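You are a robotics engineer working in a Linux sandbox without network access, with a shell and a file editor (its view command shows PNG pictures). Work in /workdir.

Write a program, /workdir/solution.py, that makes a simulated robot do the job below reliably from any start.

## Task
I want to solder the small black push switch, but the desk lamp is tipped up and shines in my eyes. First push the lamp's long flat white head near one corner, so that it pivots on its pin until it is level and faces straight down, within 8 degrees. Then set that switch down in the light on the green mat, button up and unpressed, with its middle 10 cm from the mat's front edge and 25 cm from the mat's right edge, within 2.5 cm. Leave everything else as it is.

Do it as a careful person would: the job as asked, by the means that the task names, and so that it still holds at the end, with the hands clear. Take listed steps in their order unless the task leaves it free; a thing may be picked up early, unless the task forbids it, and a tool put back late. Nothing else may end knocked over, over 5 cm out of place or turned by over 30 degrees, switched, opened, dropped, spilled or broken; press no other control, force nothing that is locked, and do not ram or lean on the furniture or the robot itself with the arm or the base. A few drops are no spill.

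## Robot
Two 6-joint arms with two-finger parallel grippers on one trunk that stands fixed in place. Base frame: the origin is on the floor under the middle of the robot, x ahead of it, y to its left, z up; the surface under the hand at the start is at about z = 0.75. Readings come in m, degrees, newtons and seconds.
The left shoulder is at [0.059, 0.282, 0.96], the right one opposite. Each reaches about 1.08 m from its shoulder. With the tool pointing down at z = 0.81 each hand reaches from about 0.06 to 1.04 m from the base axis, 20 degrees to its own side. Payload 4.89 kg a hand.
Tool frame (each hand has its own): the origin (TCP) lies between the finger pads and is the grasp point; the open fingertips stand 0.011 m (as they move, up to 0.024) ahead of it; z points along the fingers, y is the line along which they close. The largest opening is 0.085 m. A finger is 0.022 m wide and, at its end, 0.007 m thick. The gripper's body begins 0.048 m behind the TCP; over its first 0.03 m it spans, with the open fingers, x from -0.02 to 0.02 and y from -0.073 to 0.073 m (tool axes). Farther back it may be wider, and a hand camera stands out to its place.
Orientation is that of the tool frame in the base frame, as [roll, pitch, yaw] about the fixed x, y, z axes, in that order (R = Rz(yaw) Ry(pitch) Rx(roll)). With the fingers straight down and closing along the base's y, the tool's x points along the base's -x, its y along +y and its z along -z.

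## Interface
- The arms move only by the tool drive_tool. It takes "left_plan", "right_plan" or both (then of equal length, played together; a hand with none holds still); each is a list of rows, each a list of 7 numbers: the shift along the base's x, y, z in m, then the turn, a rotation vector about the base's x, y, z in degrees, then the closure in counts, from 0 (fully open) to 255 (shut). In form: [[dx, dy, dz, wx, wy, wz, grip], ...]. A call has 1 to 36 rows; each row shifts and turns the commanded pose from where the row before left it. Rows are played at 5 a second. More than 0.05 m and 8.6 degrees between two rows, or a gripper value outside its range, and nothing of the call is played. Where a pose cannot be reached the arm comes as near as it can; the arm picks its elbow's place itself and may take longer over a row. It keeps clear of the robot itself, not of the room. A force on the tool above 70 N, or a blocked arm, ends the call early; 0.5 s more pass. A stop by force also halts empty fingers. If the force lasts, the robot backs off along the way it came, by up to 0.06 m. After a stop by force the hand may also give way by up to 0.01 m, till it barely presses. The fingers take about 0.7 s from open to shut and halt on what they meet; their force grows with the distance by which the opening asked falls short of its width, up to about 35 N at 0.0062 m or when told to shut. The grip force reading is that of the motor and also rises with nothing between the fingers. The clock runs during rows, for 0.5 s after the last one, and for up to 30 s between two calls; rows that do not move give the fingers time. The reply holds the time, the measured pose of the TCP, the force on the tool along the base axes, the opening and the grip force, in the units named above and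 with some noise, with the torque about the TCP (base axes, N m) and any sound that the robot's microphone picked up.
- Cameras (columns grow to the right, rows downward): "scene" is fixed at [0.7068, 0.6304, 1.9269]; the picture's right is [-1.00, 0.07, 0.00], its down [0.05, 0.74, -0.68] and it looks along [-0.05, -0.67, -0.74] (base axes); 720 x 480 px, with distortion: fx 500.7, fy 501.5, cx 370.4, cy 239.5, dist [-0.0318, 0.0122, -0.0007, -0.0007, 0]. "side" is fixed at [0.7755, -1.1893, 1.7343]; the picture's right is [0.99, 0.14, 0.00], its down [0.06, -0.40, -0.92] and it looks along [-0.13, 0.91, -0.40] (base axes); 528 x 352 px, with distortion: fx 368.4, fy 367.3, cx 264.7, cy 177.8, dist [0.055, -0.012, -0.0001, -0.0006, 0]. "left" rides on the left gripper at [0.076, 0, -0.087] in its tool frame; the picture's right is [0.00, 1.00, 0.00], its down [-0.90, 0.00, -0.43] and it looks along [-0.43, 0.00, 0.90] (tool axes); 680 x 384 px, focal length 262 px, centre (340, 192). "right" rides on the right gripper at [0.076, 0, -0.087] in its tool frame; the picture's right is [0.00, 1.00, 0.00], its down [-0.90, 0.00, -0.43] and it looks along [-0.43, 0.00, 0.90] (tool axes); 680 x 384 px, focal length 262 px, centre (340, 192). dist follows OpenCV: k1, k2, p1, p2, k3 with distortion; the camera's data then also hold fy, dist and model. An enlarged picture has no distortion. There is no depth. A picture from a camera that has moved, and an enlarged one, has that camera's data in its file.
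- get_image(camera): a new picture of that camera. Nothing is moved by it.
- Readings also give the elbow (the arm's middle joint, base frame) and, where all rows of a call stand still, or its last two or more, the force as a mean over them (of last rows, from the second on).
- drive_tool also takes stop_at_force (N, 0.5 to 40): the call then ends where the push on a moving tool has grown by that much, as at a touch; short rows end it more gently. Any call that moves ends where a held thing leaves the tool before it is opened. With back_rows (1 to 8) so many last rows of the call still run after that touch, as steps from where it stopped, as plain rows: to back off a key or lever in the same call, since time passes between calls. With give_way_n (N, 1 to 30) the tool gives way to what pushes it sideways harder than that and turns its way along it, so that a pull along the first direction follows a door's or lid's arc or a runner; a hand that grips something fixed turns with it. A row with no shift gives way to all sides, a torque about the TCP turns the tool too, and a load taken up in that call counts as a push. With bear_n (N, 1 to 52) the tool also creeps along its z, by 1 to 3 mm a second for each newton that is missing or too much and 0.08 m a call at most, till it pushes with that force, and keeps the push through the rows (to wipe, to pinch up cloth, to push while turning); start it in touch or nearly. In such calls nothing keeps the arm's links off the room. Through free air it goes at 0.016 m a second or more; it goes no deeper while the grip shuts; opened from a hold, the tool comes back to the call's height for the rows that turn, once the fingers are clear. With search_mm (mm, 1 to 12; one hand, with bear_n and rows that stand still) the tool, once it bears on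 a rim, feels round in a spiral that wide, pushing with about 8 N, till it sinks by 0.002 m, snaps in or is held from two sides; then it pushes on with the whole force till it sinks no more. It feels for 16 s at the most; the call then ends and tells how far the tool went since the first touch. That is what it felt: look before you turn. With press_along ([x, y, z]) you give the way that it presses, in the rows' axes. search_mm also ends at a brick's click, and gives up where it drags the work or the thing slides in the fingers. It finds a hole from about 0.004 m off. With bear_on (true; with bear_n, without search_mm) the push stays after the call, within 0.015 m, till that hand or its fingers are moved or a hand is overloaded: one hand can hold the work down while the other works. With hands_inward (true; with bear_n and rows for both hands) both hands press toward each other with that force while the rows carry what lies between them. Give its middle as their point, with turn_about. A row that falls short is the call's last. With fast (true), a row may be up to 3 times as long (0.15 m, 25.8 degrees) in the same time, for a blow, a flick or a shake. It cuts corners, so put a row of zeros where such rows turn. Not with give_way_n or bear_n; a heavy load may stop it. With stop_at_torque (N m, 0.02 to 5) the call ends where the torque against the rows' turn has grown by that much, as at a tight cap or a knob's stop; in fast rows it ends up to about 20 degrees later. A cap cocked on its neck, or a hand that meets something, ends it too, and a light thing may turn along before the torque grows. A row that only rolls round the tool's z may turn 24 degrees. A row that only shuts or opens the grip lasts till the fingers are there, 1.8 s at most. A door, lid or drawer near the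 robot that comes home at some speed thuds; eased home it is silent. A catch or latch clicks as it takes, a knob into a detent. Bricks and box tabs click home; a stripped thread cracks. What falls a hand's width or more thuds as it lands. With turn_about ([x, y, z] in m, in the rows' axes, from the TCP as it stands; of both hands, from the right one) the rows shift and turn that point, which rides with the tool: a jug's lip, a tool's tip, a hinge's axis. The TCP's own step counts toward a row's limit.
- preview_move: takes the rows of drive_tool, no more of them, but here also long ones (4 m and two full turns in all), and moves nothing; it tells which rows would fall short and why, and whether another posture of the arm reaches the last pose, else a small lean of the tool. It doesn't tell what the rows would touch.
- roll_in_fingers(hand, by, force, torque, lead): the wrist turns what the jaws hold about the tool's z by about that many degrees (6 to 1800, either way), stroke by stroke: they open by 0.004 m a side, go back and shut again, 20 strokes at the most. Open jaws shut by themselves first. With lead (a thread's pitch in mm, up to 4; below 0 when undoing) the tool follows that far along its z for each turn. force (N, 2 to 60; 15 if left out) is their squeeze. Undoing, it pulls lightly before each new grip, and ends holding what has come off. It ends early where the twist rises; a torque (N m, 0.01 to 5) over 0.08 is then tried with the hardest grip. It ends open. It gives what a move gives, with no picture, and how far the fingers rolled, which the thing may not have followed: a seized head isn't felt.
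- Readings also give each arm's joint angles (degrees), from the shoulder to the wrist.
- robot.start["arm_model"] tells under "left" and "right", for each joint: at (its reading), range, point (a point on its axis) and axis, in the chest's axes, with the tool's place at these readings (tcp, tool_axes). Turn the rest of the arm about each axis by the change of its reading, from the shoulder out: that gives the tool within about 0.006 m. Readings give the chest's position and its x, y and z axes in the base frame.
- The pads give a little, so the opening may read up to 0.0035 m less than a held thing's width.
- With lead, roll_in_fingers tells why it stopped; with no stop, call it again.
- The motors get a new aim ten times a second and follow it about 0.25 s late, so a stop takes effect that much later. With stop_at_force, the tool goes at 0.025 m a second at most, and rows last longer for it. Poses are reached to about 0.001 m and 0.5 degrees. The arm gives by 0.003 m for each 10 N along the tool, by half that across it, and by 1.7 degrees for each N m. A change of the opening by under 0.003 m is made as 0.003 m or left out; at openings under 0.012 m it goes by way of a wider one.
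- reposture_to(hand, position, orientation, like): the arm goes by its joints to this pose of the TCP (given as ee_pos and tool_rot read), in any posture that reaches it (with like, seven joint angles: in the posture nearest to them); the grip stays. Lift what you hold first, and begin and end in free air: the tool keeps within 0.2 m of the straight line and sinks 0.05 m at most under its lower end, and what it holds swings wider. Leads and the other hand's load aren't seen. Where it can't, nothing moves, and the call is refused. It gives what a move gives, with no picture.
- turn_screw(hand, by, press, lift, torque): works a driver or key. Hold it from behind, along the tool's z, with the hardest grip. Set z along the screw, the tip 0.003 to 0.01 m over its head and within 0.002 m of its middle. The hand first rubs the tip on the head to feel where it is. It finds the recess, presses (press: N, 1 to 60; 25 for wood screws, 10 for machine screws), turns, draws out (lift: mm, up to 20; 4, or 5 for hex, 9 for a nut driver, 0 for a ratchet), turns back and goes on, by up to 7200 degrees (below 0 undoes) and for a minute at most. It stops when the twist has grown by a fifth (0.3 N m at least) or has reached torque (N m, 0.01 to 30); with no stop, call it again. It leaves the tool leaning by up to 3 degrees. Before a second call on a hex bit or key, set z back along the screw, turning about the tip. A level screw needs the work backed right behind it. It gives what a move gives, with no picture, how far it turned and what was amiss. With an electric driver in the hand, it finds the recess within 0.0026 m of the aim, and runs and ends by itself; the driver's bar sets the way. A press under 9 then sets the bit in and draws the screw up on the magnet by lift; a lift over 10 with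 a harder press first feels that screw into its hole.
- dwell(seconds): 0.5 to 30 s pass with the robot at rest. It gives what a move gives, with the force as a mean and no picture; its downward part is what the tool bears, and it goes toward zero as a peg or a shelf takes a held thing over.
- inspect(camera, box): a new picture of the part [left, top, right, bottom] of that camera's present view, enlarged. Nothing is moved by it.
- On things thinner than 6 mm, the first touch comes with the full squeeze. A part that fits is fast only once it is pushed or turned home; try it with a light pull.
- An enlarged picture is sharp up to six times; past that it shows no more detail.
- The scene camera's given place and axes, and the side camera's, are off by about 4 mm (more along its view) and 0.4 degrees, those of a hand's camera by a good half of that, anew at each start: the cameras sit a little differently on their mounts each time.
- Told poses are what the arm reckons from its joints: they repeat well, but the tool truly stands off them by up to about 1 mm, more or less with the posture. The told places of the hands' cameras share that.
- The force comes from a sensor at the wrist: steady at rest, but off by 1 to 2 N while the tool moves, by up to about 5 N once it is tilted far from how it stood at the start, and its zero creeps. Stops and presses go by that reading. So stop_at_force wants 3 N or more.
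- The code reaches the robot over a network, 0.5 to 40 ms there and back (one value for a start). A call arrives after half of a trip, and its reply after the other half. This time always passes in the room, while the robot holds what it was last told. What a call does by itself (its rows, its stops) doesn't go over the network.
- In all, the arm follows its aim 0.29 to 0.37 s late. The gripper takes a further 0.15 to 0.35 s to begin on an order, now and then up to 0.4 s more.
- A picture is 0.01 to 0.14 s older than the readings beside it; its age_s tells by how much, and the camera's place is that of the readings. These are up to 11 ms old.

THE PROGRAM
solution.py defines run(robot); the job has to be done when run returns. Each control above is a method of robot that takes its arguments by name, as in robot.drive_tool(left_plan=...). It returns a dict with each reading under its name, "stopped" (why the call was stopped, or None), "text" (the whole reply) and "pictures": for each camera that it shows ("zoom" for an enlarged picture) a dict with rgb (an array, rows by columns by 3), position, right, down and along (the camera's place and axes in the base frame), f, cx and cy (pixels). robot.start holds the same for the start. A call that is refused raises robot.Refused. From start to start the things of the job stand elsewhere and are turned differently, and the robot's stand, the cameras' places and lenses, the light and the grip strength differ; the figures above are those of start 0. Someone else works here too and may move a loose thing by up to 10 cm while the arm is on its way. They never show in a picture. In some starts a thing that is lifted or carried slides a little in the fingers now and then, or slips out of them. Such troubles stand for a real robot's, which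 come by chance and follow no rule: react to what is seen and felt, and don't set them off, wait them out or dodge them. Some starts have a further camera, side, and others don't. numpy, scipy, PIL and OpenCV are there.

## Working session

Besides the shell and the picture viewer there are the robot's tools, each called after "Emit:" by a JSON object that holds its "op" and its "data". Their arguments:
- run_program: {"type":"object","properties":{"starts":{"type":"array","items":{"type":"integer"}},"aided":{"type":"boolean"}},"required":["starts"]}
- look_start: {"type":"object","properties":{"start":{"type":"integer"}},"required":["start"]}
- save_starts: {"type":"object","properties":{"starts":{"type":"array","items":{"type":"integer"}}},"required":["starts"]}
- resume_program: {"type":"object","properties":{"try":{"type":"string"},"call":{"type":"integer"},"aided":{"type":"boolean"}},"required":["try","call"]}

Start 0 reads:
clock: 0.0
left_ee_pos: [0.5129, 0.2821, 1.2295]
left_tool_rot: [180.0, 0.0, 180.0]
left_contact_force: [0.0, 0.0, 0.0]
left_wrist_torque: [0.0, 0.0, 0.0]
left_gripper_width: 0.0851
left_finger_force: 0.0
left_joint angles: [0.5, -3.8, 0.0, 80.9, 77.1, 90.0, 0.5]
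left_elbow: [0.0319, 0.4129, 1.3839]
right_ee_pos: [0.5127, -0.2821, 1.2294]
right_tool_rot: [180.0, 0.0, -180.0]
right_contact_force: [0.0, 0.0, 0.0]
right_wrist_torque: [0.0, 0.0, 0.0]
right_gripper_width: 0.0851
right_finger_force: 0.1
right_joint angles: [0.5, -3.8, 0.0, 80.9, 77.1, 90.0, 0.5]
right_elbow: [0.0319, -0.413, 1.3839]
chest position: [0.0001, 0.0, 0.9601]
chest axes: [[1.0, 0.0, 0.0], [0.0, 1.0, 0.0], [0.0, 0.0, 1.0]]
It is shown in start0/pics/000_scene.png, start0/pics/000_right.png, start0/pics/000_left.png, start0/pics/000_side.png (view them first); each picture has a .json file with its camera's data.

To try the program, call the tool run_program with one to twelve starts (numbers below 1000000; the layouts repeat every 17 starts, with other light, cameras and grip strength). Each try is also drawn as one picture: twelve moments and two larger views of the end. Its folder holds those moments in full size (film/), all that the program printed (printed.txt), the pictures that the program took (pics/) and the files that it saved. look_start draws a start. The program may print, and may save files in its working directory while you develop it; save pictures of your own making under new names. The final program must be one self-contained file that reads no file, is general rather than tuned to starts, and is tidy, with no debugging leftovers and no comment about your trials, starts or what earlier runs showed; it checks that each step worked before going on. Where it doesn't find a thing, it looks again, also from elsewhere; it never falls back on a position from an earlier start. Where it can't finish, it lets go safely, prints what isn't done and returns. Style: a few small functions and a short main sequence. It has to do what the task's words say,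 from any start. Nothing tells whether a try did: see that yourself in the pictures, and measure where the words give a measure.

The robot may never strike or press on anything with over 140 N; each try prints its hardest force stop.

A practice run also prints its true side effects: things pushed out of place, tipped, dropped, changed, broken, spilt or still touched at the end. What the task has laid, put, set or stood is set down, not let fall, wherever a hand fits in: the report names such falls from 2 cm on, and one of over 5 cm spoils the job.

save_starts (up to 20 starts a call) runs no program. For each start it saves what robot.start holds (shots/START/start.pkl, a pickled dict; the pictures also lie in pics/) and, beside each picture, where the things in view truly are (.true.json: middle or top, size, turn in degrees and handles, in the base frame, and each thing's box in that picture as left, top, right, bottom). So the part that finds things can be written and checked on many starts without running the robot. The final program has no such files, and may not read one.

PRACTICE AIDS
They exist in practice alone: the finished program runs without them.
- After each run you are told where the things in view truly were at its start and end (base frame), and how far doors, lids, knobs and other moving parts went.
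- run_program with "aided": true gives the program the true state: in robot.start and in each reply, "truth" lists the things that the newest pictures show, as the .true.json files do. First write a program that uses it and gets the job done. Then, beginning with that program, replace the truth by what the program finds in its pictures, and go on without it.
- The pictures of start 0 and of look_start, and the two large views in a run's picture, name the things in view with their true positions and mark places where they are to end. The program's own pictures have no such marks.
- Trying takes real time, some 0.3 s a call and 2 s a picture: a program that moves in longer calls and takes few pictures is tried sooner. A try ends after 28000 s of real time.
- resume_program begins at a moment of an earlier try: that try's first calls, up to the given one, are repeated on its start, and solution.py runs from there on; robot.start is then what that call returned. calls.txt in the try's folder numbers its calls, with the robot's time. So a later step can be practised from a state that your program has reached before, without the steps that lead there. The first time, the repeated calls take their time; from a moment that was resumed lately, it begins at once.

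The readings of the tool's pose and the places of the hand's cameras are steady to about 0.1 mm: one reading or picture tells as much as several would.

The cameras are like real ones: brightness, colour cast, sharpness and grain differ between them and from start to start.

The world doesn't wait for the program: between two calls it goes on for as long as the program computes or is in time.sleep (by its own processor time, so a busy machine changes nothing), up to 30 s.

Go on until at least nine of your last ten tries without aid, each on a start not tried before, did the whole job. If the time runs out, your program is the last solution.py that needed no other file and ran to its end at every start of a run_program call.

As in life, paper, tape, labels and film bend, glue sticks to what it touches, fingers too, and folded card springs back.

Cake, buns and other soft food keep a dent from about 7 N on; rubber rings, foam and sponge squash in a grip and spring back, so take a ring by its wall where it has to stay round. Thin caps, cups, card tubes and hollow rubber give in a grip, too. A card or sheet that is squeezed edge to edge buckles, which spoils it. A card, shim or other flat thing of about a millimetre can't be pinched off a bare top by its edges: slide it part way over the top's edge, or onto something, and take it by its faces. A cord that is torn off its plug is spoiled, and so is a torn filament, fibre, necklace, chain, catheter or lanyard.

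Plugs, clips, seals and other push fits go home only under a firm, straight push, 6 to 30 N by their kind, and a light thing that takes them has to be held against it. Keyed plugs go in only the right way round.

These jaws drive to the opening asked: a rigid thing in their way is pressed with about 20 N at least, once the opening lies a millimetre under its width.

```bash
cd /workdir && ls -laR . | head -50 && cat start0/pics/*.json; nproc; python3 -V; pip list 2>/dev/null
```

```text
.:
total 16
drwxr-xr-x  4 agent agent 4096 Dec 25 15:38 .
drwxr-xr-x 22 root  root  4096 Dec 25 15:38 ..
drwxr-xr-x  2 agent agent 4096 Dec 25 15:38 pics
drwxr-xr-x  3 agent agent 4096 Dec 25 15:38 start0

./pics:
total 8
drwxr-xr-x 2 agent agent 4096 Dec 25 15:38 .
drwxr-xr-x 4 agent agent 4096 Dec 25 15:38 ..

./start0:
total 12
drwxr-xr-x 3 agent agent 4096 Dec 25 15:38 .
drwxr-xr-x 4 agent agent 4096 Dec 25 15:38 ..
drwxr-xr-x 2 agent agent 4096 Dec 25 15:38 pics

./start0/pics:
total 1504
drwxr-xr-x 2 agent agent   4096 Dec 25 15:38 .
drwxr-xr-x 3 agent agent   4096 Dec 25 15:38 ..
-rw-r--r-- 1 agent agent    197 Jan  1  1970 000_left.json
-rw-r--r-- 1 agent agent 415715 Jan  1  1970 000_left.png
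-rw-r--r-- 1 agent agent    197 Jan  1  1970 000_right.json
-rw-r--r-- 1 agent agent 365580 Jan  1  1970 000_right.png
-rw-r--r-- 1 agent agent    275 Jan  1  1970 000_scene.json
-rw-r--r-- 1 agent agent 488924 Jan  1  1970 000_scene.png
-rw-r--r-- 1 agent agent    275 Jan  1  1970 000_side.json
-rw-r--r-- 1 agent agent 236177 Jan  1  1970 000_side.png
{"position": [0.4368, 0.2821, 1.3167], "right": [-0.0001, 1.0, -0.0015], "down": [0.9027, 0.0007, 0.4303], "along": [0.4303, -0.0013, -0.9027], "f": 261.9, "cx": 340.0, "cy": 192.0, "age_s": 0.092}{"position": [0.438, -0.2817, 1.3161], "right": [0.0006, 1.0, -0.0011], "down": [0.9028, -0.0001, 0.4302], "along": [0.4302, -0.0013, -0.9028], "f": 261.9, "cx": 340.0, "cy": 192.0, "age_s": 0.084}{"position": [0.7068, 0.6304, 1.9269], "right": [-0.9976, 0.0697, 0.0], "down": [0.0514, 0.736, -0.675], "along": [-0.047, -0.6734, -0.7378], "f": 500.7, "cx": 370.4, "cy": 239.5, "fy": 501.5, "dist": [-0.0318, 0.0122, -0.0007, -0.0007, 0], "model": "radial", "age_s": 0.097}{"position": [0.7755, -1.1893, 1.7343], "right": [0.9904, 0.1386, 0.0], "down": [0.0555, -0.3964, -0.9164], "along": [-0.127, 0.9076, -0.4002], "f": 368.4, "cx": 264.7, "cy": 177.8, "fy": 367.3, "dist": [0.055, -0.012, -0.0001, -0.0006, 0], "model": "radial", "age_s": 0.079}2
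Python 3.13.15
```

View /workdir/start0/pics/000_scene.png

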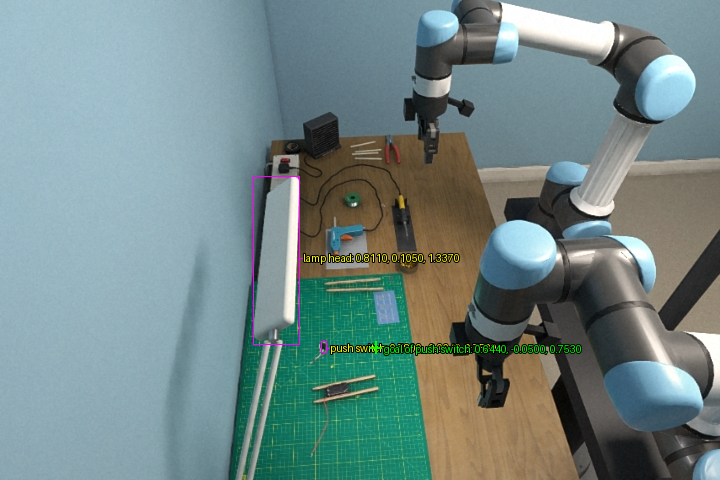

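View /workdir/start0/pics/000_side.png

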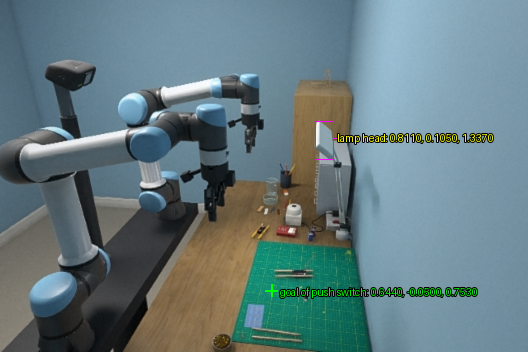

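View /workdir/start0/pics/000_left.png

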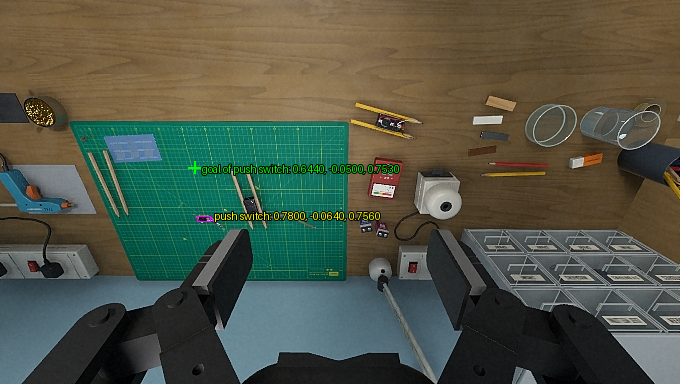

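View /workdir/start0/pics/000_right.png

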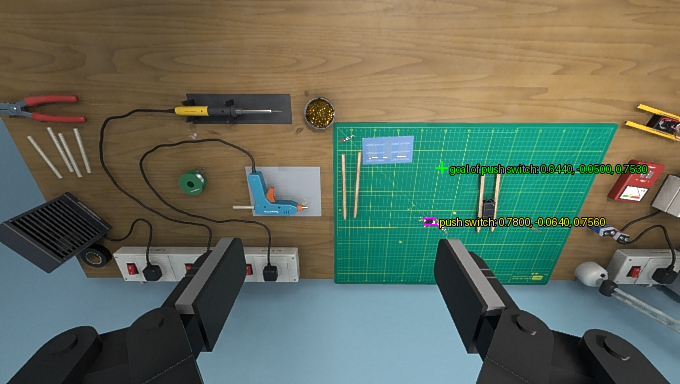

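Emit:
{"op": "save_starts", "data": {"starts": [0,1,2,3,4,5,6,7,8,9,10,11,12,13,14,15,16]}}

```text
shots/0: start.pkl, pics/000_scene.true.json, pics/000_right.true.json, pics/000_left.true.json, pics/000_side.true.json
shots/1: start.pkl, pics/000_scene.true.json, pics/000_right.true.json, pics/000_left.true.json, pics/000_side.true.json
shots/2: start.pkl, pics/000_scene.true.json, pics/000_right.true.json, pics/000_left.true.json, pics/000_side.true.json
shots/3: start.pkl, pics/000_scene.true.json, pics/000_right.true.json, pics/000_left.true.json, pics/000_side.true.json
shots/4: start.pkl, pics/000_scene.true.json, pics/000_right.true.json, pics/000_left.true.json, pics/000_side.true.json
shots/5: start.pkl, pics/000_scene.true.json, pics/000_right.true.json, pics/000_left.true.json, pics/000_side.true.json
shots/6: start.pkl, pics/000_scene.true.json, pics/000_right.true.json, pics/000_left.true.json, pics/000_side.true.json
shots/7: start.pkl, pics/000_scene.true.json, pics/000_right.true.json, pics/000_left.true.json, pics/000_side.true.json
shots/8: start.pkl, pics/000_scene.true.json, pics/000_right.true.json, pics/000_left.true.json, pics/000_side.true.json
shots/9: start.pkl, pics/000_scene.true.json, pics/000_right.true.json, pics/000_left.true.json, pics/000_side.true.json
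shots/10: start.pkl, pics/000_scene.true.json, pics/000_right.true.json, pics/000_left.true.json, pics/000_side.true.json
shots/11: start.pkl, pics/000_scene.true.json, pics/000_right.true.json, pics/000_left.true.json, pics/000_side.true.json
shots/12: start.pkl, pics/000_scene.true.json, pics/000_right.true.json, pics/000_left.true.json, pics/000_side.true.json
shots/13: start.pkl, pics/000_scene.true.json, pics/000_right.true.json, pics/000_left.true.json, pics/000_side.true.json
shots/14: start.pkl, pics/000_scene.true.json, pics/000_right.true.json, pics/000_left.true.json, pics/000_side.true.json
shots/15: start.pkl, pics/000_scene.true.json, pics/000_right.true.json, pics/000_left.true.json, pics/000_side.true.json
shots/16: start.pkl, pics/000_scene.true.json, pics/000_right.true.json, pics/000_left.true.json, pics/000_side.true.json
```

Emit:
{"op": "look_start", "data": {"start": 1}}

```text
clock: 0.0
left_ee_pos: [0.5128, 0.2818, 1.2297]
left_tool_rot: [180.0, 0.0, 180.0]
left_contact_force: [0.0, 0.0, 0.0]
left_wrist_torque: [0.0, 0.0, 0.0]
left_gripper_width: 0.0851
left_finger_force: 0.1
left_joint angles: [0.5, -3.8, 0.0, 80.9, 77.1, 90.0, 0.5]
left_elbow: [0.0319, 0.4128, 1.384]
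right_ee_pos: [0.5128, -0.2818, 1.2295]
right_tool_rot: [-180.0, 0.0, -180.0]
right_contact_force: [0.0, 0.0, 0.0]
right_wrist_torque: [0.0, 0.0, 0.0]
right_gripper_width: 0.0851
right_finger_force: 0.0
right_joint angles: [0.5, -3.8, 0.0, 80.9, 77.1, 90.0, 0.5]
right_elbow: [0.0319, -0.413, 1.3841]
chest position: [-0.0002, -0.0001, 0.9599]
chest axes: [[1.0, 0.0, 0.0], [0.0, 1.0, 0.0], [0.0, 0.0, 1.0]]
pictures: runs/002_start1/pics/000_scene.png, runs/002_start1/pics/000_right.png, runs/002_start1/pics/000_left.png, runs/002_start1/pics/000_side.png
```

```bash
cd /workdir && ls shots/0 shots/0/pics; for f in shots/0/pics/*.true.json; do echo $f; cat $f; echo; done; python3 -c "
import pickle
d=pickle.load(open('shots/0/start.pkl','rb'))
for k,v in d.items():
    if k=='pictures':
        for c,p in v.items(): print(c,{a:(b.shape if hasattr(b,'shape') else b) for a,b in p.items()})
    else: print(k,':',v)
"; python3 -c "import cv2,scipy,numpy;print(cv2.__version__,scipy.__version__,numpy.__version__)"; python3 -c "import matplotlib"
```

```text
shots/0:
pics
start.pkl

shots/0/pics:
000_left.json
000_left.png
000_left.true.json
000_right.json
000_right.png
000_right.true.json
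000_scene.json
000_scene.png
000_scene.true.json
000_side.json
000_side.png
000_side.true.json
shots/0/pics/000_left.true.json
{"time_s": 0.0, "things": [{"name": "lamp head", "centre": [0.811, 0.105, 1.337], "handles": [[0.786, 0.105, 1.353]], "moves": "turns", "axis": [0.0, -1.0, 0.0], "pivot": [0.81, 0.27, 1.335], "now": -38.0, "shut_open": [-40.0, 40.0]}, {"name": "push switch", "centre": [0.78, -0.064, 0.756], "size": [0.031, 0.013, 0.006], "yaw": -97.0, "tilt": 0, "foot_top_z": [0.753, 0.759], "box": [197, 216, 210, 221]}, {"name": "craft mat", "top": [0.691, 0.0, 0.753], "size": [0.32, 0.18], "yaw": -90.0}]}
shots/0/pics/000_right.true.json
{"time_s": 0.0, "things": [{"name": "lamp head", "centre": [0.811, 0.105, 1.337], "handles": [[0.786, 0.105, 1.353]], "moves": "turns", "axis": [0.0, -1.0, 0.0], "pivot": [0.81, 0.27, 1.335], "now": -38.0, "shut_open": [-40.0, 40.0]}, {"name": "push switch", "centre": [0.78, -0.064, 0.756], "size": [0.031, 0.013, 0.006], "yaw": -97.0, "tilt": 0, "foot_top_z": [0.753, 0.759], "box": [423, 218, 435, 224]}, {"name": "craft mat", "top": [0.691, 0.0, 0.753], "size": [0.32, 0.18], "yaw": -90.0}]}
shots/0/pics/000_scene.true.json
{"time_s": 0.0, "things": [{"name": "lamp head", "centre": [0.811, 0.105, 1.337], "handles": [[0.786, 0.105, 1.353]], "moves": "turns", "axis": [0.0, -1.0, 0.0], "pivot": [0.81, 0.27, 1.335], "now": -38.0, "shut_open": [-40.0, 40.0], "box": [253, 176, 299, 344]}, {"name": "push switch", "centre": [0.78, -0.064, 0.756], "size": [0.031, 0.013, 0.006], "yaw": -97.0, "tilt": 0, "foot_top_z": [0.753, 0.759], "box": [321, 341, 326, 352]}, {"name": "craft mat", "top": [0.691, 0.0, 0.753], "size": [0.32, 0.18], "yaw": -90.0}]}
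shots/0/pics/000_side.true.json
{"time_s": 0.0, "things": [{"name": "lamp head", "centre": [0.811, 0.105, 1.337], "handles": [[0.786, 0.105, 1.353]], "moves": "turns", "axis": [0.0, -1.0, 0.0], "pivot": [0.81, 0.27, 1.335], "now": -38.0, "shut_open": [-40.0, 40.0], "box": [315, 121, 333, 159]}, {"name": "push switch", "centre": [0.78, -0.064, 0.756], "size": [0.031, 0.013, 0.006], "yaw": -97.0, "tilt": 0, "foot_top_z": [0.753, 0.759]}, {"name": "craft mat", "top": [0.691, 0.0, 0.753], "size": [0.32, 0.18], "yaw": -90.0}]}
stopped : None
text : clock: 0.0
left_ee_pos: [0.5129, 0.2821, 1.2295]
left_tool_rot: [180.0, 0.0, 180.0]
left_contact_force: [0.0, 0.0, 0.0]
left_wrist_torque: [0.0, 0.0, 0.0]
left_gripper_width: 0.0851
left_finger_force: 0.0
left_joint angles: [0.5, -3.8, 0.0, 80.9, 77.1, 90.0, 0.5]
left_elbow: [0.0319, 0.4129, 1.3839]
right_ee_pos: [0.5127, -0.2821, 1.2294]
right_tool_rot: [180.0, 0.0, -180.0]
right_contact_force: [0.0, 0.0, 0.0]
right_wrist_torque: [0.0, 0.0, 0.0]
right_gripper_width: 0.0851
right_finger_force: 0.1
right_joint angles: [0.5, -3.8, 0.0, 80.9, 77.1, 90.0, 0.5]
right_elbow: [0.0319, -0.413, 1.3839]
chest position: [0.0001, 0.0, 0.9601]
chest axes: [[1.0, 0.0, 0.0], [0.0, 1.0, 0.0], [0.0, 0.0, 1.0]]
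clock : 0.0
left_ee_pos : [0.5129, 0.2821, 1.2295]
left_tool_rot : [180.0, 0.0, 180.0]
left_contact_force : [0.0, 0.0, 0.0]
left_wrist_torque : [0.0, 0.0, 0.0]
left_gripper_width : 0.0851
left_finger_force : 0.0
left_joint angles : [0.5, -3.8, 0.0, 80.9, 77.1, 90.0, 0.5]
left_elbow : [0.0319, 0.4129, 1.3839]
right_ee_pos : [0.5127, -0.2821, 1.2294]
right_tool_rot : [180.0, 0.0, -180.0]
right_contact_force : [0.0, 0.0, 0.0]
right_wrist_torque : [0.0, 0.0, 0.0]
right_gripper_width : 0.0851
right_finger_force : 0.1
right_joint angles : [0.5, -3.8, 0.0, 80.9, 77.1, 90.0, 0.5]
right_elbow : [0.0319, -0.413, 1.3839]
chest position : [0.0001, 0.0, 0.9601]
chest axes : [[1.0, 0.0, 0.0], [0.0, 1.0, 0.0], [0.0, 0.0, 1.0]]
scene {'position': (3,), 'right': (3,), 'down': (3,), 'along': (3,), 'f': 500.7, 'cx': 370.4, 'cy': 239.5, 'fy': 501.5, 'dist': (5,), 'model': 'radial', 'age_s': 0.097, 'rgb': (480, 720, 3)}
right {'position': (3,), 'right': (3,), 'down': (3,), 'along': (3,), 'f': 261.9, 'cx': 340.0, 'cy': 192.0, 'age_s': 0.084, 'rgb': (384, 680, 3)}
left {'position': (3,), 'right': (3,), 'down': (3,), 'along': (3,), 'f': 261.9, 'cx': 340.0, 'cy': 192.0, 'age_s': 0.092, 'rgb': (384, 680, 3)}
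side {'position': (3,), 'right': (3,), 'down': (3,), 'along': (3,), 'f': 368.4, 'cx': 264.7, 'cy': 177.8, 'fy': 367.3, 'dist': (5,), 'model': 'radial', 'age_s': 0.079, 'rgb': (352, 528, 3)}
arm_model : {'left': {'at': [0.5, -3.8, 0.0, 80.92, 77.11, 90.0, 0.51], 'range': [[-170.0, 170.0], [-95.0, 112.0], [0.0, 0.0], [2.0, 164.0], [-66.0, 273.0], [-170.0, 170.0], [-175.0, 175.0]], 'point': [[0.06, 0.42, 0.0], [0.0588, 0.282, 0.0], [0.0588, 0.282, 0.0], [0.0318, 0.4132, 0.4241], [0.4139, 0.4099, 0.5115], [0.4128, 0.2829, 0.5115], [0.5128, 0.282, 0.4114]], 'axis': [[0.0, 0.0, -1.0], [0.0087, 1.0, 0.0], [0.0, 0.0, 0.0], [0.0087, 1.0, 0.0], [-0.0087, -1.0, 0.0], [1.0, -0.0087, -0.0002], [0.0002, 0.0, 1.0]], 'slides': [False, False, False, False, False, False, False], 'tcp': [0.5128, 0.282, 0.2694], 'tool_axes': [[-1.0, -0.0002, 0.0002], [-0.0002, 1.0, 0.0], [-0.0002, 0.0, -1.0]]}, 'right': {'at': [0.5, -3.79, 0.0, 80.91, 77.1, 89.99, 0.51], 'range': [[-170.0, 170.0], [-95.0, 112.0], [0.0, 0.0], [2.0, 164.0], [-66.0, 273.0], [-170.0, 170.0], [-175.0, 175.0]], 'point': [[0.06, -0.42, 0.0], [0.0588, -0.282, 0.0], [0.0588, -0.282, 0.0], [0.0319, -0.4132, 0.4241], [0.414, -0.4099, 0.5115], [0.4129, -0.2829, 0.5115], [0.5128, -0.282, 0.4115]], 'axis': [[0.0, 0.0, 1.0], [-0.0087, 1.0, 0.0], [0.0, 0.0, 0.0], [-0.0087, 1.0, 0.0], [0.0087, -1.0, 0.0], [-1.0, -0.0087, 0.0002], [-0.0002, 0.0002, -1.0]], 'slides': [False, False, False, False, False, False, False], 'tcp': [0.5128, -0.282, 0.2694], 'tool_axes': [[-1.0, 0.0002, 0.0002], [0.0002, 1.0, 0.0002], [-0.0002, 0.0002, -1.0]]}}
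4.12.0 1.16.1 2.3.5Traceback (most recent call last):
  File "<string>", line 1, in <module>
    import matplotlib
ModuleNotFoundError: No module named 'matplotlib'
```

```bash
cd /workdir && python3 -c "
import json,pickle,os
for s in range(17):
    d=pickle.load(open(f'shots/{s}/start.pkl','rb'))
    t=json.load(open(f'shots/{s}/pics/000_scene.true.json'))
    print(s,list(d['pictures']),d['left_ee_pos'],d['right_ee_pos'],d['chest position'],d['pictures']['scene']['position'],d['pictures'].get('side',{}).get('position'))
    for th in t['things']: print('    ',{k:v for k,v in th.items() if k not in ('moves','shut_open')})
"
mkdir -p w; python3 -c "
import cv2,numpy as np
for cam,n in (('scene',3),('left',3),('right',3),('side',4)):
    ims=[cv2.imread(f'shots/{s}/pics/000_{cam}.png') for s in range(17)]
    print(cam,[i.shape if i is not None else None for i in ims])
"
```

```text
0 ['scene', 'right', 'left', 'side'] [0.5129, 0.2821, 1.2295] [0.5127, -0.2821, 1.2294] [0.0001, 0.0, 0.9601] [0.7068 0.6304 1.9269] [ 0.7755 -1.1893  1.7343]
     {'name': 'lamp head', 'centre': [0.811, 0.105, 1.337], 'handles': [[0.786, 0.105, 1.353]], 'axis': [0.0, -1.0, 0.0], 'pivot': [0.81, 0.27, 1.335], 'now': -38.0, 'box': [253, 176, 299, 344]}
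     {'name': 'push switch', 'centre': [0.78, -0.064, 0.756], 'size': [0.031, 0.013, 0.006], 'yaw': -97.0, 'tilt': 0, 'foot_top_z': [0.753, 0.759], 'box': [321, 341, 326, 352]}
     {'name': 'craft mat', 'top': [0.691, 0.0, 0.753], 'size': [0.32, 0.18], 'yaw': -90.0}
1 ['scene', 'right', 'left', 'side'] [0.5128, 0.2818, 1.2297] [0.5128, -0.2818, 1.2295] [-0.0002, -0.0001, 0.9599] [ 0.7782 -0.8896  2.1804] [0.3059 1.264  1.4957]
     {'name': 'lamp head', 'centre': [0.811, 0.055, 1.337], 'handles': [[0.786, 0.055, 1.353]], 'axis': [0.0, -1.0, 0.0], 'pivot': [0.81, 0.22, 1.335], 'now': -38.0, 'box': [419, 145, 452, 254]}
     {'name': 'push switch', 'centre': [0.782, -0.119, 0.756], 'size': [0.031, 0.013, 0.006], 'yaw': 146.0, 'tilt': 0, 'foot_top_z': [0.753, 0.759], 'box': [401, 392, 411, 400]}
     {'name': 'craft mat', 'top': [0.691, -0.05, 0.753], 'size': [0.32, 0.18], 'yaw': -90.0}
2 ['scene', 'right', 'left', 'side'] [0.5126, 0.2822, 1.2306] [0.5122, -0.2819, 1.2303] [0.0001, -0.0, 0.9598] [ 0.8278 -0.5802  1.9644] [0.0483 1.1837 1.4534]
     {'name': 'lamp head', 'centre': [0.811, 0.055, 1.337], 'handles': [[0.786, 0.055, 1.353]], 'axis': [0.0, -1.0, 0.0], 'pivot': [0.81, 0.22, 1.335], 'now': -38.0, 'box': [432, 155, 487, 278]}
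     {'name': 'push switch', 'centre': [0.782, -0.118, 0.756], 'size': [0.031, 0.013, 0.006], 'yaw': 170.0, 'tilt': 0, 'foot_top_z': [0.753, 0.759], 'box': [402, 390, 412, 396]}
     {'name': 'craft mat', 'top': [0.691, -0.05, 0.753], 'size': [0.32, 0.18], 'yaw': -90.0}
3 ['scene', 'right', 'left', 'side'] [0.5128, 0.2819, 1.2294] [0.5126, -0.2817, 1.2286] [0.0001, 0.0, 0.9599] [0.759  0.5903 1.9874] [0.1004 1.1655 1.4234]
     {'name': 'lamp head', 'centre': [0.911, 0.055, 1.337], 'handles': [[0.886, 0.055, 1.353]], 'axis': [0.0, -1.0, 0.0], 'pivot': [0.91, 0.22, 1.335], 'now': -38.0, 'box': [210, 170, 264, 354]}
     {'name': 'push switch', 'centre': [0.901, -0.113, 0.756], 'size': [0.031, 0.013, 0.006], 'yaw': -109.0, 'tilt': 0, 'foot_top_z': [0.753, 0.759], 'box': [286, 340, 293, 351]}
     {'name': 'craft mat', 'top': [0.791, -0.05, 0.753], 'size': [0.32, 0.18], 'yaw': -90.0}
4 ['scene', 'right', 'left', 'side'] [0.5126, 0.2818, 1.2294] [0.5129, -0.2823, 1.2296] [0.0001, -0.0001, 0.96] [ 0.5991 -0.9261  2.1367] [-0.0378  1.5628  1.486 ]
     {'name': 'lamp head', 'centre': [0.811, 0.105, 1.337], 'handles': [[0.786, 0.105, 1.353]], 'axis': [0.0, -1.0, 0.0], 'pivot': [0.81, 0.27, 1.335], 'now': -38.0, 'box': [413, 143, 457, 239]}
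     {'name': 'push switch', 'centre': [0.801, -0.063, 0.756], 'size': [0.031, 0.013, 0.006], 'yaw': -109.0, 'tilt': 0, 'foot_top_z': [0.753, 0.759], 'box': [420, 387, 426, 397]}
     {'name': 'craft mat', 'top': [0.691, 0.0, 0.753], 'size': [0.32, 0.18], 'yaw': -90.0}
5 ['scene', 'right', 'left', 'side'] [0.5128, 0.2819, 1.2295] [0.5131, -0.2822, 1.2295] [-0.0, -0.0001, 0.96] [0.7553 0.7412 1.8016] [-0.3075  1.3876  1.6272]
     {'name': 'lamp head', 'centre': [0.811, 0.105, 1.337], 'handles': [[0.786, 0.105, 1.353]], 'axis': [0.0, -1.0, 0.0], 'pivot': [0.81, 0.27, 1.335], 'now': -38.0, 'box': [265, 190, 302, 313]}
     {'name': 'push switch', 'centre': [0.801, -0.063, 0.756], 'size': [0.031, 0.013, 0.006], 'yaw': -109.0, 'tilt': 0, 'foot_top_z': [0.753, 0.759], 'box': [308, 361, 314, 369]}
     {'name': 'craft mat', 'top': [0.691, 0.0, 0.753], 'size': [0.32, 0.18], 'yaw': -90.0}
6 ['scene', 'right', 'left', 'side'] [0.5126, 0.2818, 1.2292] [0.5127, -0.2821, 1.2295] [-0.0, -0.0, 0.9599] [ 0.6853 -0.5604  1.9855] [ 0.316  -0.8912  1.43  ]
     {'name': 'lamp head', 'centre': [0.811, 0.155, 1.337], 'handles': [[0.786, 0.155, 1.353]], 'axis': [0.0, -1.0, 0.0], 'pivot': [0.81, 0.32, 1.335], 'now': -38.0, 'box': [416, 149, 452, 259]}
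     {'name': 'push switch', 'centre': [0.775, -0.002, 0.757], 'size': [0.031, 0.013, 0.006], 'yaw': -98.0, 'tilt': 7, 'foot_top_z': [0.753, 0.761], 'box': [401, 378, 405, 389]}
     {'name': 'craft mat', 'top': [0.691, 0.05, 0.753], 'size': [0.32, 0.18], 'yaw': -90.0}
7 ['scene', 'right', 'left', 'side'] [0.5126, 0.2819, 1.229] [0.5128, -0.2821, 1.2293] [-0.0, 0.0, 0.9601] [ 0.9645 -0.5719  1.936 ] [0.2032 1.192  1.4357]
     {'name': 'lamp head', 'centre': [0.911, 0.155, 1.337], 'handles': [[0.886, 0.155, 1.353]], 'axis': [0.0, -1.0, 0.0], 'pivot': [0.91, 0.32, 1.335], 'now': -38.0, 'box': [461, 160, 519, 267]}
     {'name': 'push switch', 'centre': [0.88, -0.011, 0.757], 'size': [0.031, 0.013, 0.006], 'yaw': 163.0, 'tilt': 0, 'foot_top_z': [0.754, 0.76], 'box': [422, 388, 431, 395]}
     {'name': 'craft mat', 'top': [0.791, 0.05, 0.753], 'size': [0.32, 0.18], 'yaw': -90.0}
8 ['scene', 'right', 'left', 'side'] [0.5127, 0.282, 1.2294] [0.5127, -0.2821, 1.2295] [0.0001, 0.0001, 0.9603] [ 0.8126 -0.7053  1.8279] [ 0.5416 -1.2664  1.5465]
     {'name': 'lamp head', 'centre': [0.811, 0.155, 1.337], 'handles': [[0.786, 0.155, 1.353]], 'axis': [0.0, -1.0, 0.0], 'pivot': [0.81, 0.32, 1.335], 'now': -38.0, 'box': [440, 164, 472, 245]}
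     {'name': 'push switch', 'centre': [0.782, -0.02, 0.756], 'size': [0.031, 0.013, 0.006], 'yaw': 105.0, 'tilt': 0, 'foot_top_z': [0.753, 0.759], 'box': [415, 394, 420, 403]}
     {'name': 'craft mat', 'top': [0.691, 0.05, 0.753], 'size': [0.32, 0.18], 'yaw': -90.0}
9 ['scene', 'right', 'left', 'side'] [0.5127, 0.2821, 1.2298] [0.5128, -0.2815, 1.2295] [0.0001, -0.0002, 0.9599] [ 0.9192 -0.5948  1.9391] [ 0.2338 -0.8375  1.4967]
     {'name': 'lamp head', 'centre': [0.861, 0.055, 1.337], 'handles': [[0.836, 0.055, 1.353]], 'axis': [0.0, -1.0, 0.0], 'pivot': [0.86, 0.22, 1.335], 'now': -38.0, 'box': [435, 165, 498, 281]}
     {'name': 'push switch', 'centre': [0.832, -0.122, 0.756], 'size': [0.031, 0.013, 0.006], 'yaw': 147.0, 'tilt': 3, 'foot_top_z': [0.753, 0.76], 'box': [405, 395, 412, 405]}
     {'name': 'craft mat', 'top': [0.741, -0.05, 0.753], 'size': [0.32, 0.18], 'yaw': -90.0}
10 ['scene', 'right', 'left', 'side'] [0.5127, 0.282, 1.2295] [0.513, -0.2821, 1.2299] [0.0, -0.0, 0.96] [0.7828 0.68   1.8636] [ 0.7409 -1.1933  1.7347]
     {'name': 'lamp head', 'centre': [0.811, 0.105, 1.337], 'handles': [[0.786, 0.105, 1.353]], 'axis': [0.0, -1.0, 0.0], 'pivot': [0.81, 0.27, 1.335], 'now': -38.0, 'box': [258, 190, 307, 338]}
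     {'name': 'push switch', 'centre': [0.798, -0.069, 0.756], 'size': [0.031, 0.013, 0.006], 'yaw': 171.0, 'tilt': 0, 'foot_top_z': [0.753, 0.759], 'box': [303, 362, 314, 367]}
     {'name': 'craft mat', 'top': [0.691, 0.0, 0.753], 'size': [0.32, 0.18], 'yaw': -90.0}
11 ['scene', 'right', 'left', 'side'] [0.5127, 0.2823, 1.2294] [0.5135, -0.282, 1.2293] [-0.0001, -0.0, 0.9599] [ 0.8205 -0.6331  1.9123] [ 0.0579 -1.154   1.3956]
     {'name': 'lamp head', 'centre': [0.861, 0.105, 1.337], 'handles': [[0.836, 0.105, 1.353]], 'axis': [0.0, -1.0, 0.0], 'pivot': [0.86, 0.27, 1.335], 'now': -38.0, 'box': [450, 157, 485, 260]}
     {'name': 'push switch', 'centre': [0.851, -0.063, 0.756], 'size': [0.031, 0.013, 0.006], 'yaw': -109.0, 'tilt': 0, 'foot_top_z': [0.753, 0.759], 'box': [426, 388, 432, 397]}
     {'name': 'craft mat', 'top': [0.741, 0.0, 0.753], 'size': [0.32, 0.18], 'yaw': -90.0}
12 ['scene', 'right', 'left', 'side'] [0.5132, 0.2817, 1.2301] [0.513, -0.282, 1.2296] [-0.0, -0.0001, 0.9601] [0.7934 0.7519 1.7771] [-0.0705  1.1009  1.4421]
     {'name': 'lamp head', 'centre': [0.811, 0.155, 1.337], 'handles': [[0.786, 0.155, 1.353]], 'axis': [0.0, -1.0, 0.0], 'pivot': [0.81, 0.32, 1.335], 'now': -38.0, 'box': [271, 197, 315, 322]}
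     {'name': 'push switch', 'centre': [0.801, -0.013, 0.756], 'size': [0.031, 0.013, 0.006], 'yaw': -109.0, 'tilt': 0, 'foot_top_z': [0.753, 0.759], 'box': [310, 367, 315, 375]}
     {'name': 'craft mat', 'top': [0.691, 0.05, 0.753], 'size': [0.32, 0.18], 'yaw': -90.0}
13 ['scene', 'right', 'left', 'side'] [0.5126, 0.282, 1.2302] [0.5129, -0.2819, 1.2298] [-0.0001, -0.0, 0.96] [ 0.8619 -0.9862  2.0334] [0.6805 1.2575 1.5736]
     {'name': 'lamp head', 'centre': [0.811, 0.105, 1.337], 'handles': [[0.786, 0.105, 1.353]], 'axis': [0.0, -1.0, 0.0], 'pivot': [0.81, 0.27, 1.335], 'now': -38.0, 'box': [432, 148, 471, 235]}
     {'name': 'push switch', 'centre': [0.801, -0.063, 0.756], 'size': [0.031, 0.013, 0.006], 'yaw': -109.0, 'tilt': 0, 'foot_top_z': [0.753, 0.759], 'box': [418, 391, 424, 399]}
     {'name': 'craft mat', 'top': [0.691, 0.0, 0.753], 'size': [0.32, 0.18], 'yaw': -90.0}
14 ['scene', 'right', 'left', 'side'] [0.5131, 0.2818, 1.2297] [0.5121, -0.2815, 1.2295] [0.0, 0.0, 0.9601] [ 0.8341 -0.5513  1.9613] [0.7352 1.5688 1.8804]
     {'name': 'lamp head', 'centre': [0.811, 0.105, 1.337], 'handles': [[0.786, 0.105, 1.353]], 'axis': [0.0, -1.0, 0.0], 'pivot': [0.81, 0.27, 1.335], 'now': -38.0, 'box': [430, 157, 485, 275]}
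     {'name': 'push switch', 'centre': [0.801, -0.063, 0.756], 'size': [0.031, 0.013, 0.006], 'yaw': -109.0, 'tilt': 0, 'foot_top_z': [0.753, 0.759], 'box': [407, 389, 415, 398]}
     {'name': 'craft mat', 'top': [0.691, 0.0, 0.753], 'size': [0.32, 0.18], 'yaw': -90.0}
15 ['scene', 'right', 'left', 'side'] [0.5127, 0.2818, 1.2298] [0.5122, -0.2814, 1.2295] [0.0, 0.0, 0.9601] [0.7823 0.7576 1.7727] [ 0.5429 -0.9046  1.5294]
     {'name': 'lamp head', 'centre': [0.811, 0.105, 1.337], 'handles': [[0.786, 0.105, 1.353]], 'axis': [0.0, -1.0, 0.0], 'pivot': [0.81, 0.27, 1.335], 'now': -38.0, 'box': [271, 188, 307, 302]}
     {'name': 'push switch', 'centre': [0.801, -0.063, 0.756], 'size': [0.031, 0.013, 0.006], 'yaw': -109.0, 'tilt': 0, 'foot_top_z': [0.753, 0.759], 'box': [308, 361, 314, 369]}
     {'name': 'craft mat', 'top': [0.691, 0.0, 0.753], 'size': [0.32, 0.18], 'yaw': -90.0}
16 ['scene', 'right', 'left', 'side'] [0.5129, 0.2817, 1.2292] [0.5128, -0.2824, 1.2295] [0.0002, -0.0, 0.9599] [0.6925 1.1125 1.8974] [ 0.2825 -0.884   1.4099]
     {'name': 'lamp head', 'centre': [0.811, 0.105, 1.337], 'handles': [[0.786, 0.105, 1.353]], 'axis': [0.0, -1.0, 0.0], 'pivot': [0.81, 0.27, 1.335], 'now': -38.0, 'box': [264, 168, 304, 262]}
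     {'name': 'push switch', 'centre': [0.801, -0.063, 0.756], 'size': [0.031, 0.013, 0.006], 'yaw': -109.0, 'tilt': 0, 'foot_top_z': [0.753, 0.759], 'box': [307, 357, 312, 365]}
     {'name': 'craft mat', 'top': [0.691, 0.0, 0.753], 'size': [0.32, 0.18], 'yaw': -90.0}
scene [(480, 720, 3), (480, 720, 3), (480, 720, 3), (480, 720, 3), (480, 720, 3), (480, 720, 3), (480, 720, 3), (480, 720, 3), (480, 720, 3), (480, 720, 3), (480, 720, 3), (480, 720, 3), (480, 720, 3), (480, 720, 3), (480, 720, 3), (480, 720, 3), (480, 720, 3)]
left [(384, 680, 3), (384, 680, 3), (384, 680, 3), (384, 680, 3), (384, 680, 3), (384, 680, 3), (384, 680, 3), (384, 680, 3), (384, 680, 3), (384, 680, 3), (384, 680, 3), (384, 680, 3), (384, 680, 3), (384, 680, 3), (384, 680, 3), (384, 680, 3), (384, 680, 3)]
right [(384, 680, 3), (384, 680, 3), (384, 680, 3), (384, 680, 3), (384, 680, 3), (384, 680, 3), (384, 680, 3), (384, 680, 3), (384, 680, 3), (384, 680, 3), (384, 680, 3), (384, 680, 3), (384, 680, 3), (384, 680, 3), (384, 680, 3), (384, 680, 3), (384, 680, 3)]
side [(352, 528, 3), (352, 528, 3), (352, 528, 3), (352, 528, 3), (352, 528, 3), (352, 528, 3), (352, 528, 3), (352, 528, 3), (352, 528, 3), (352, 528, 3), (352, 528, 3), (352, 528, 3), (352, 528, 3), (352, 528, 3), (352, 528, 3), (352, 528, 3), (352, 528, 3)]
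```

```bash
cd /workdir && cat > w/mont.py <<'E'
import cv2,numpy as np,sys
def mont(ims,n,labels=None):
    h=max(i.shape[0] for i in ims);w=max(i.shape[1] for i in ims)
    rows=(len(ims)+n-1)//n
    M=np.zeros((rows*h,n*w,3),np.uint8)
    for k,i in enumerate(ims):
        i=i.copy()
        if labels: cv2.putText(i,str(labels[k]),(4,18),0,0.6,(0,0,255),2)
        M[k//n*h:k//n*h+i.shape[0],k%n*w:k%n*w+i.shape[1]]=i
    return M
E
python3 -c "
import sys;sys.path.insert(0,'w')
from mont import *
for cam in ('scene','left','right','side'):
  for a,r in enumerate((range(0,9),range(8,17))):
    ims=[cv2.imread(f'shots/{s}/pics/000_{cam}.png') for s in r]
    cv2.imwrite(f'w/m_{cam}{a}.png',mont(ims,3,list(r)))
"
```

```text
(no output)
```

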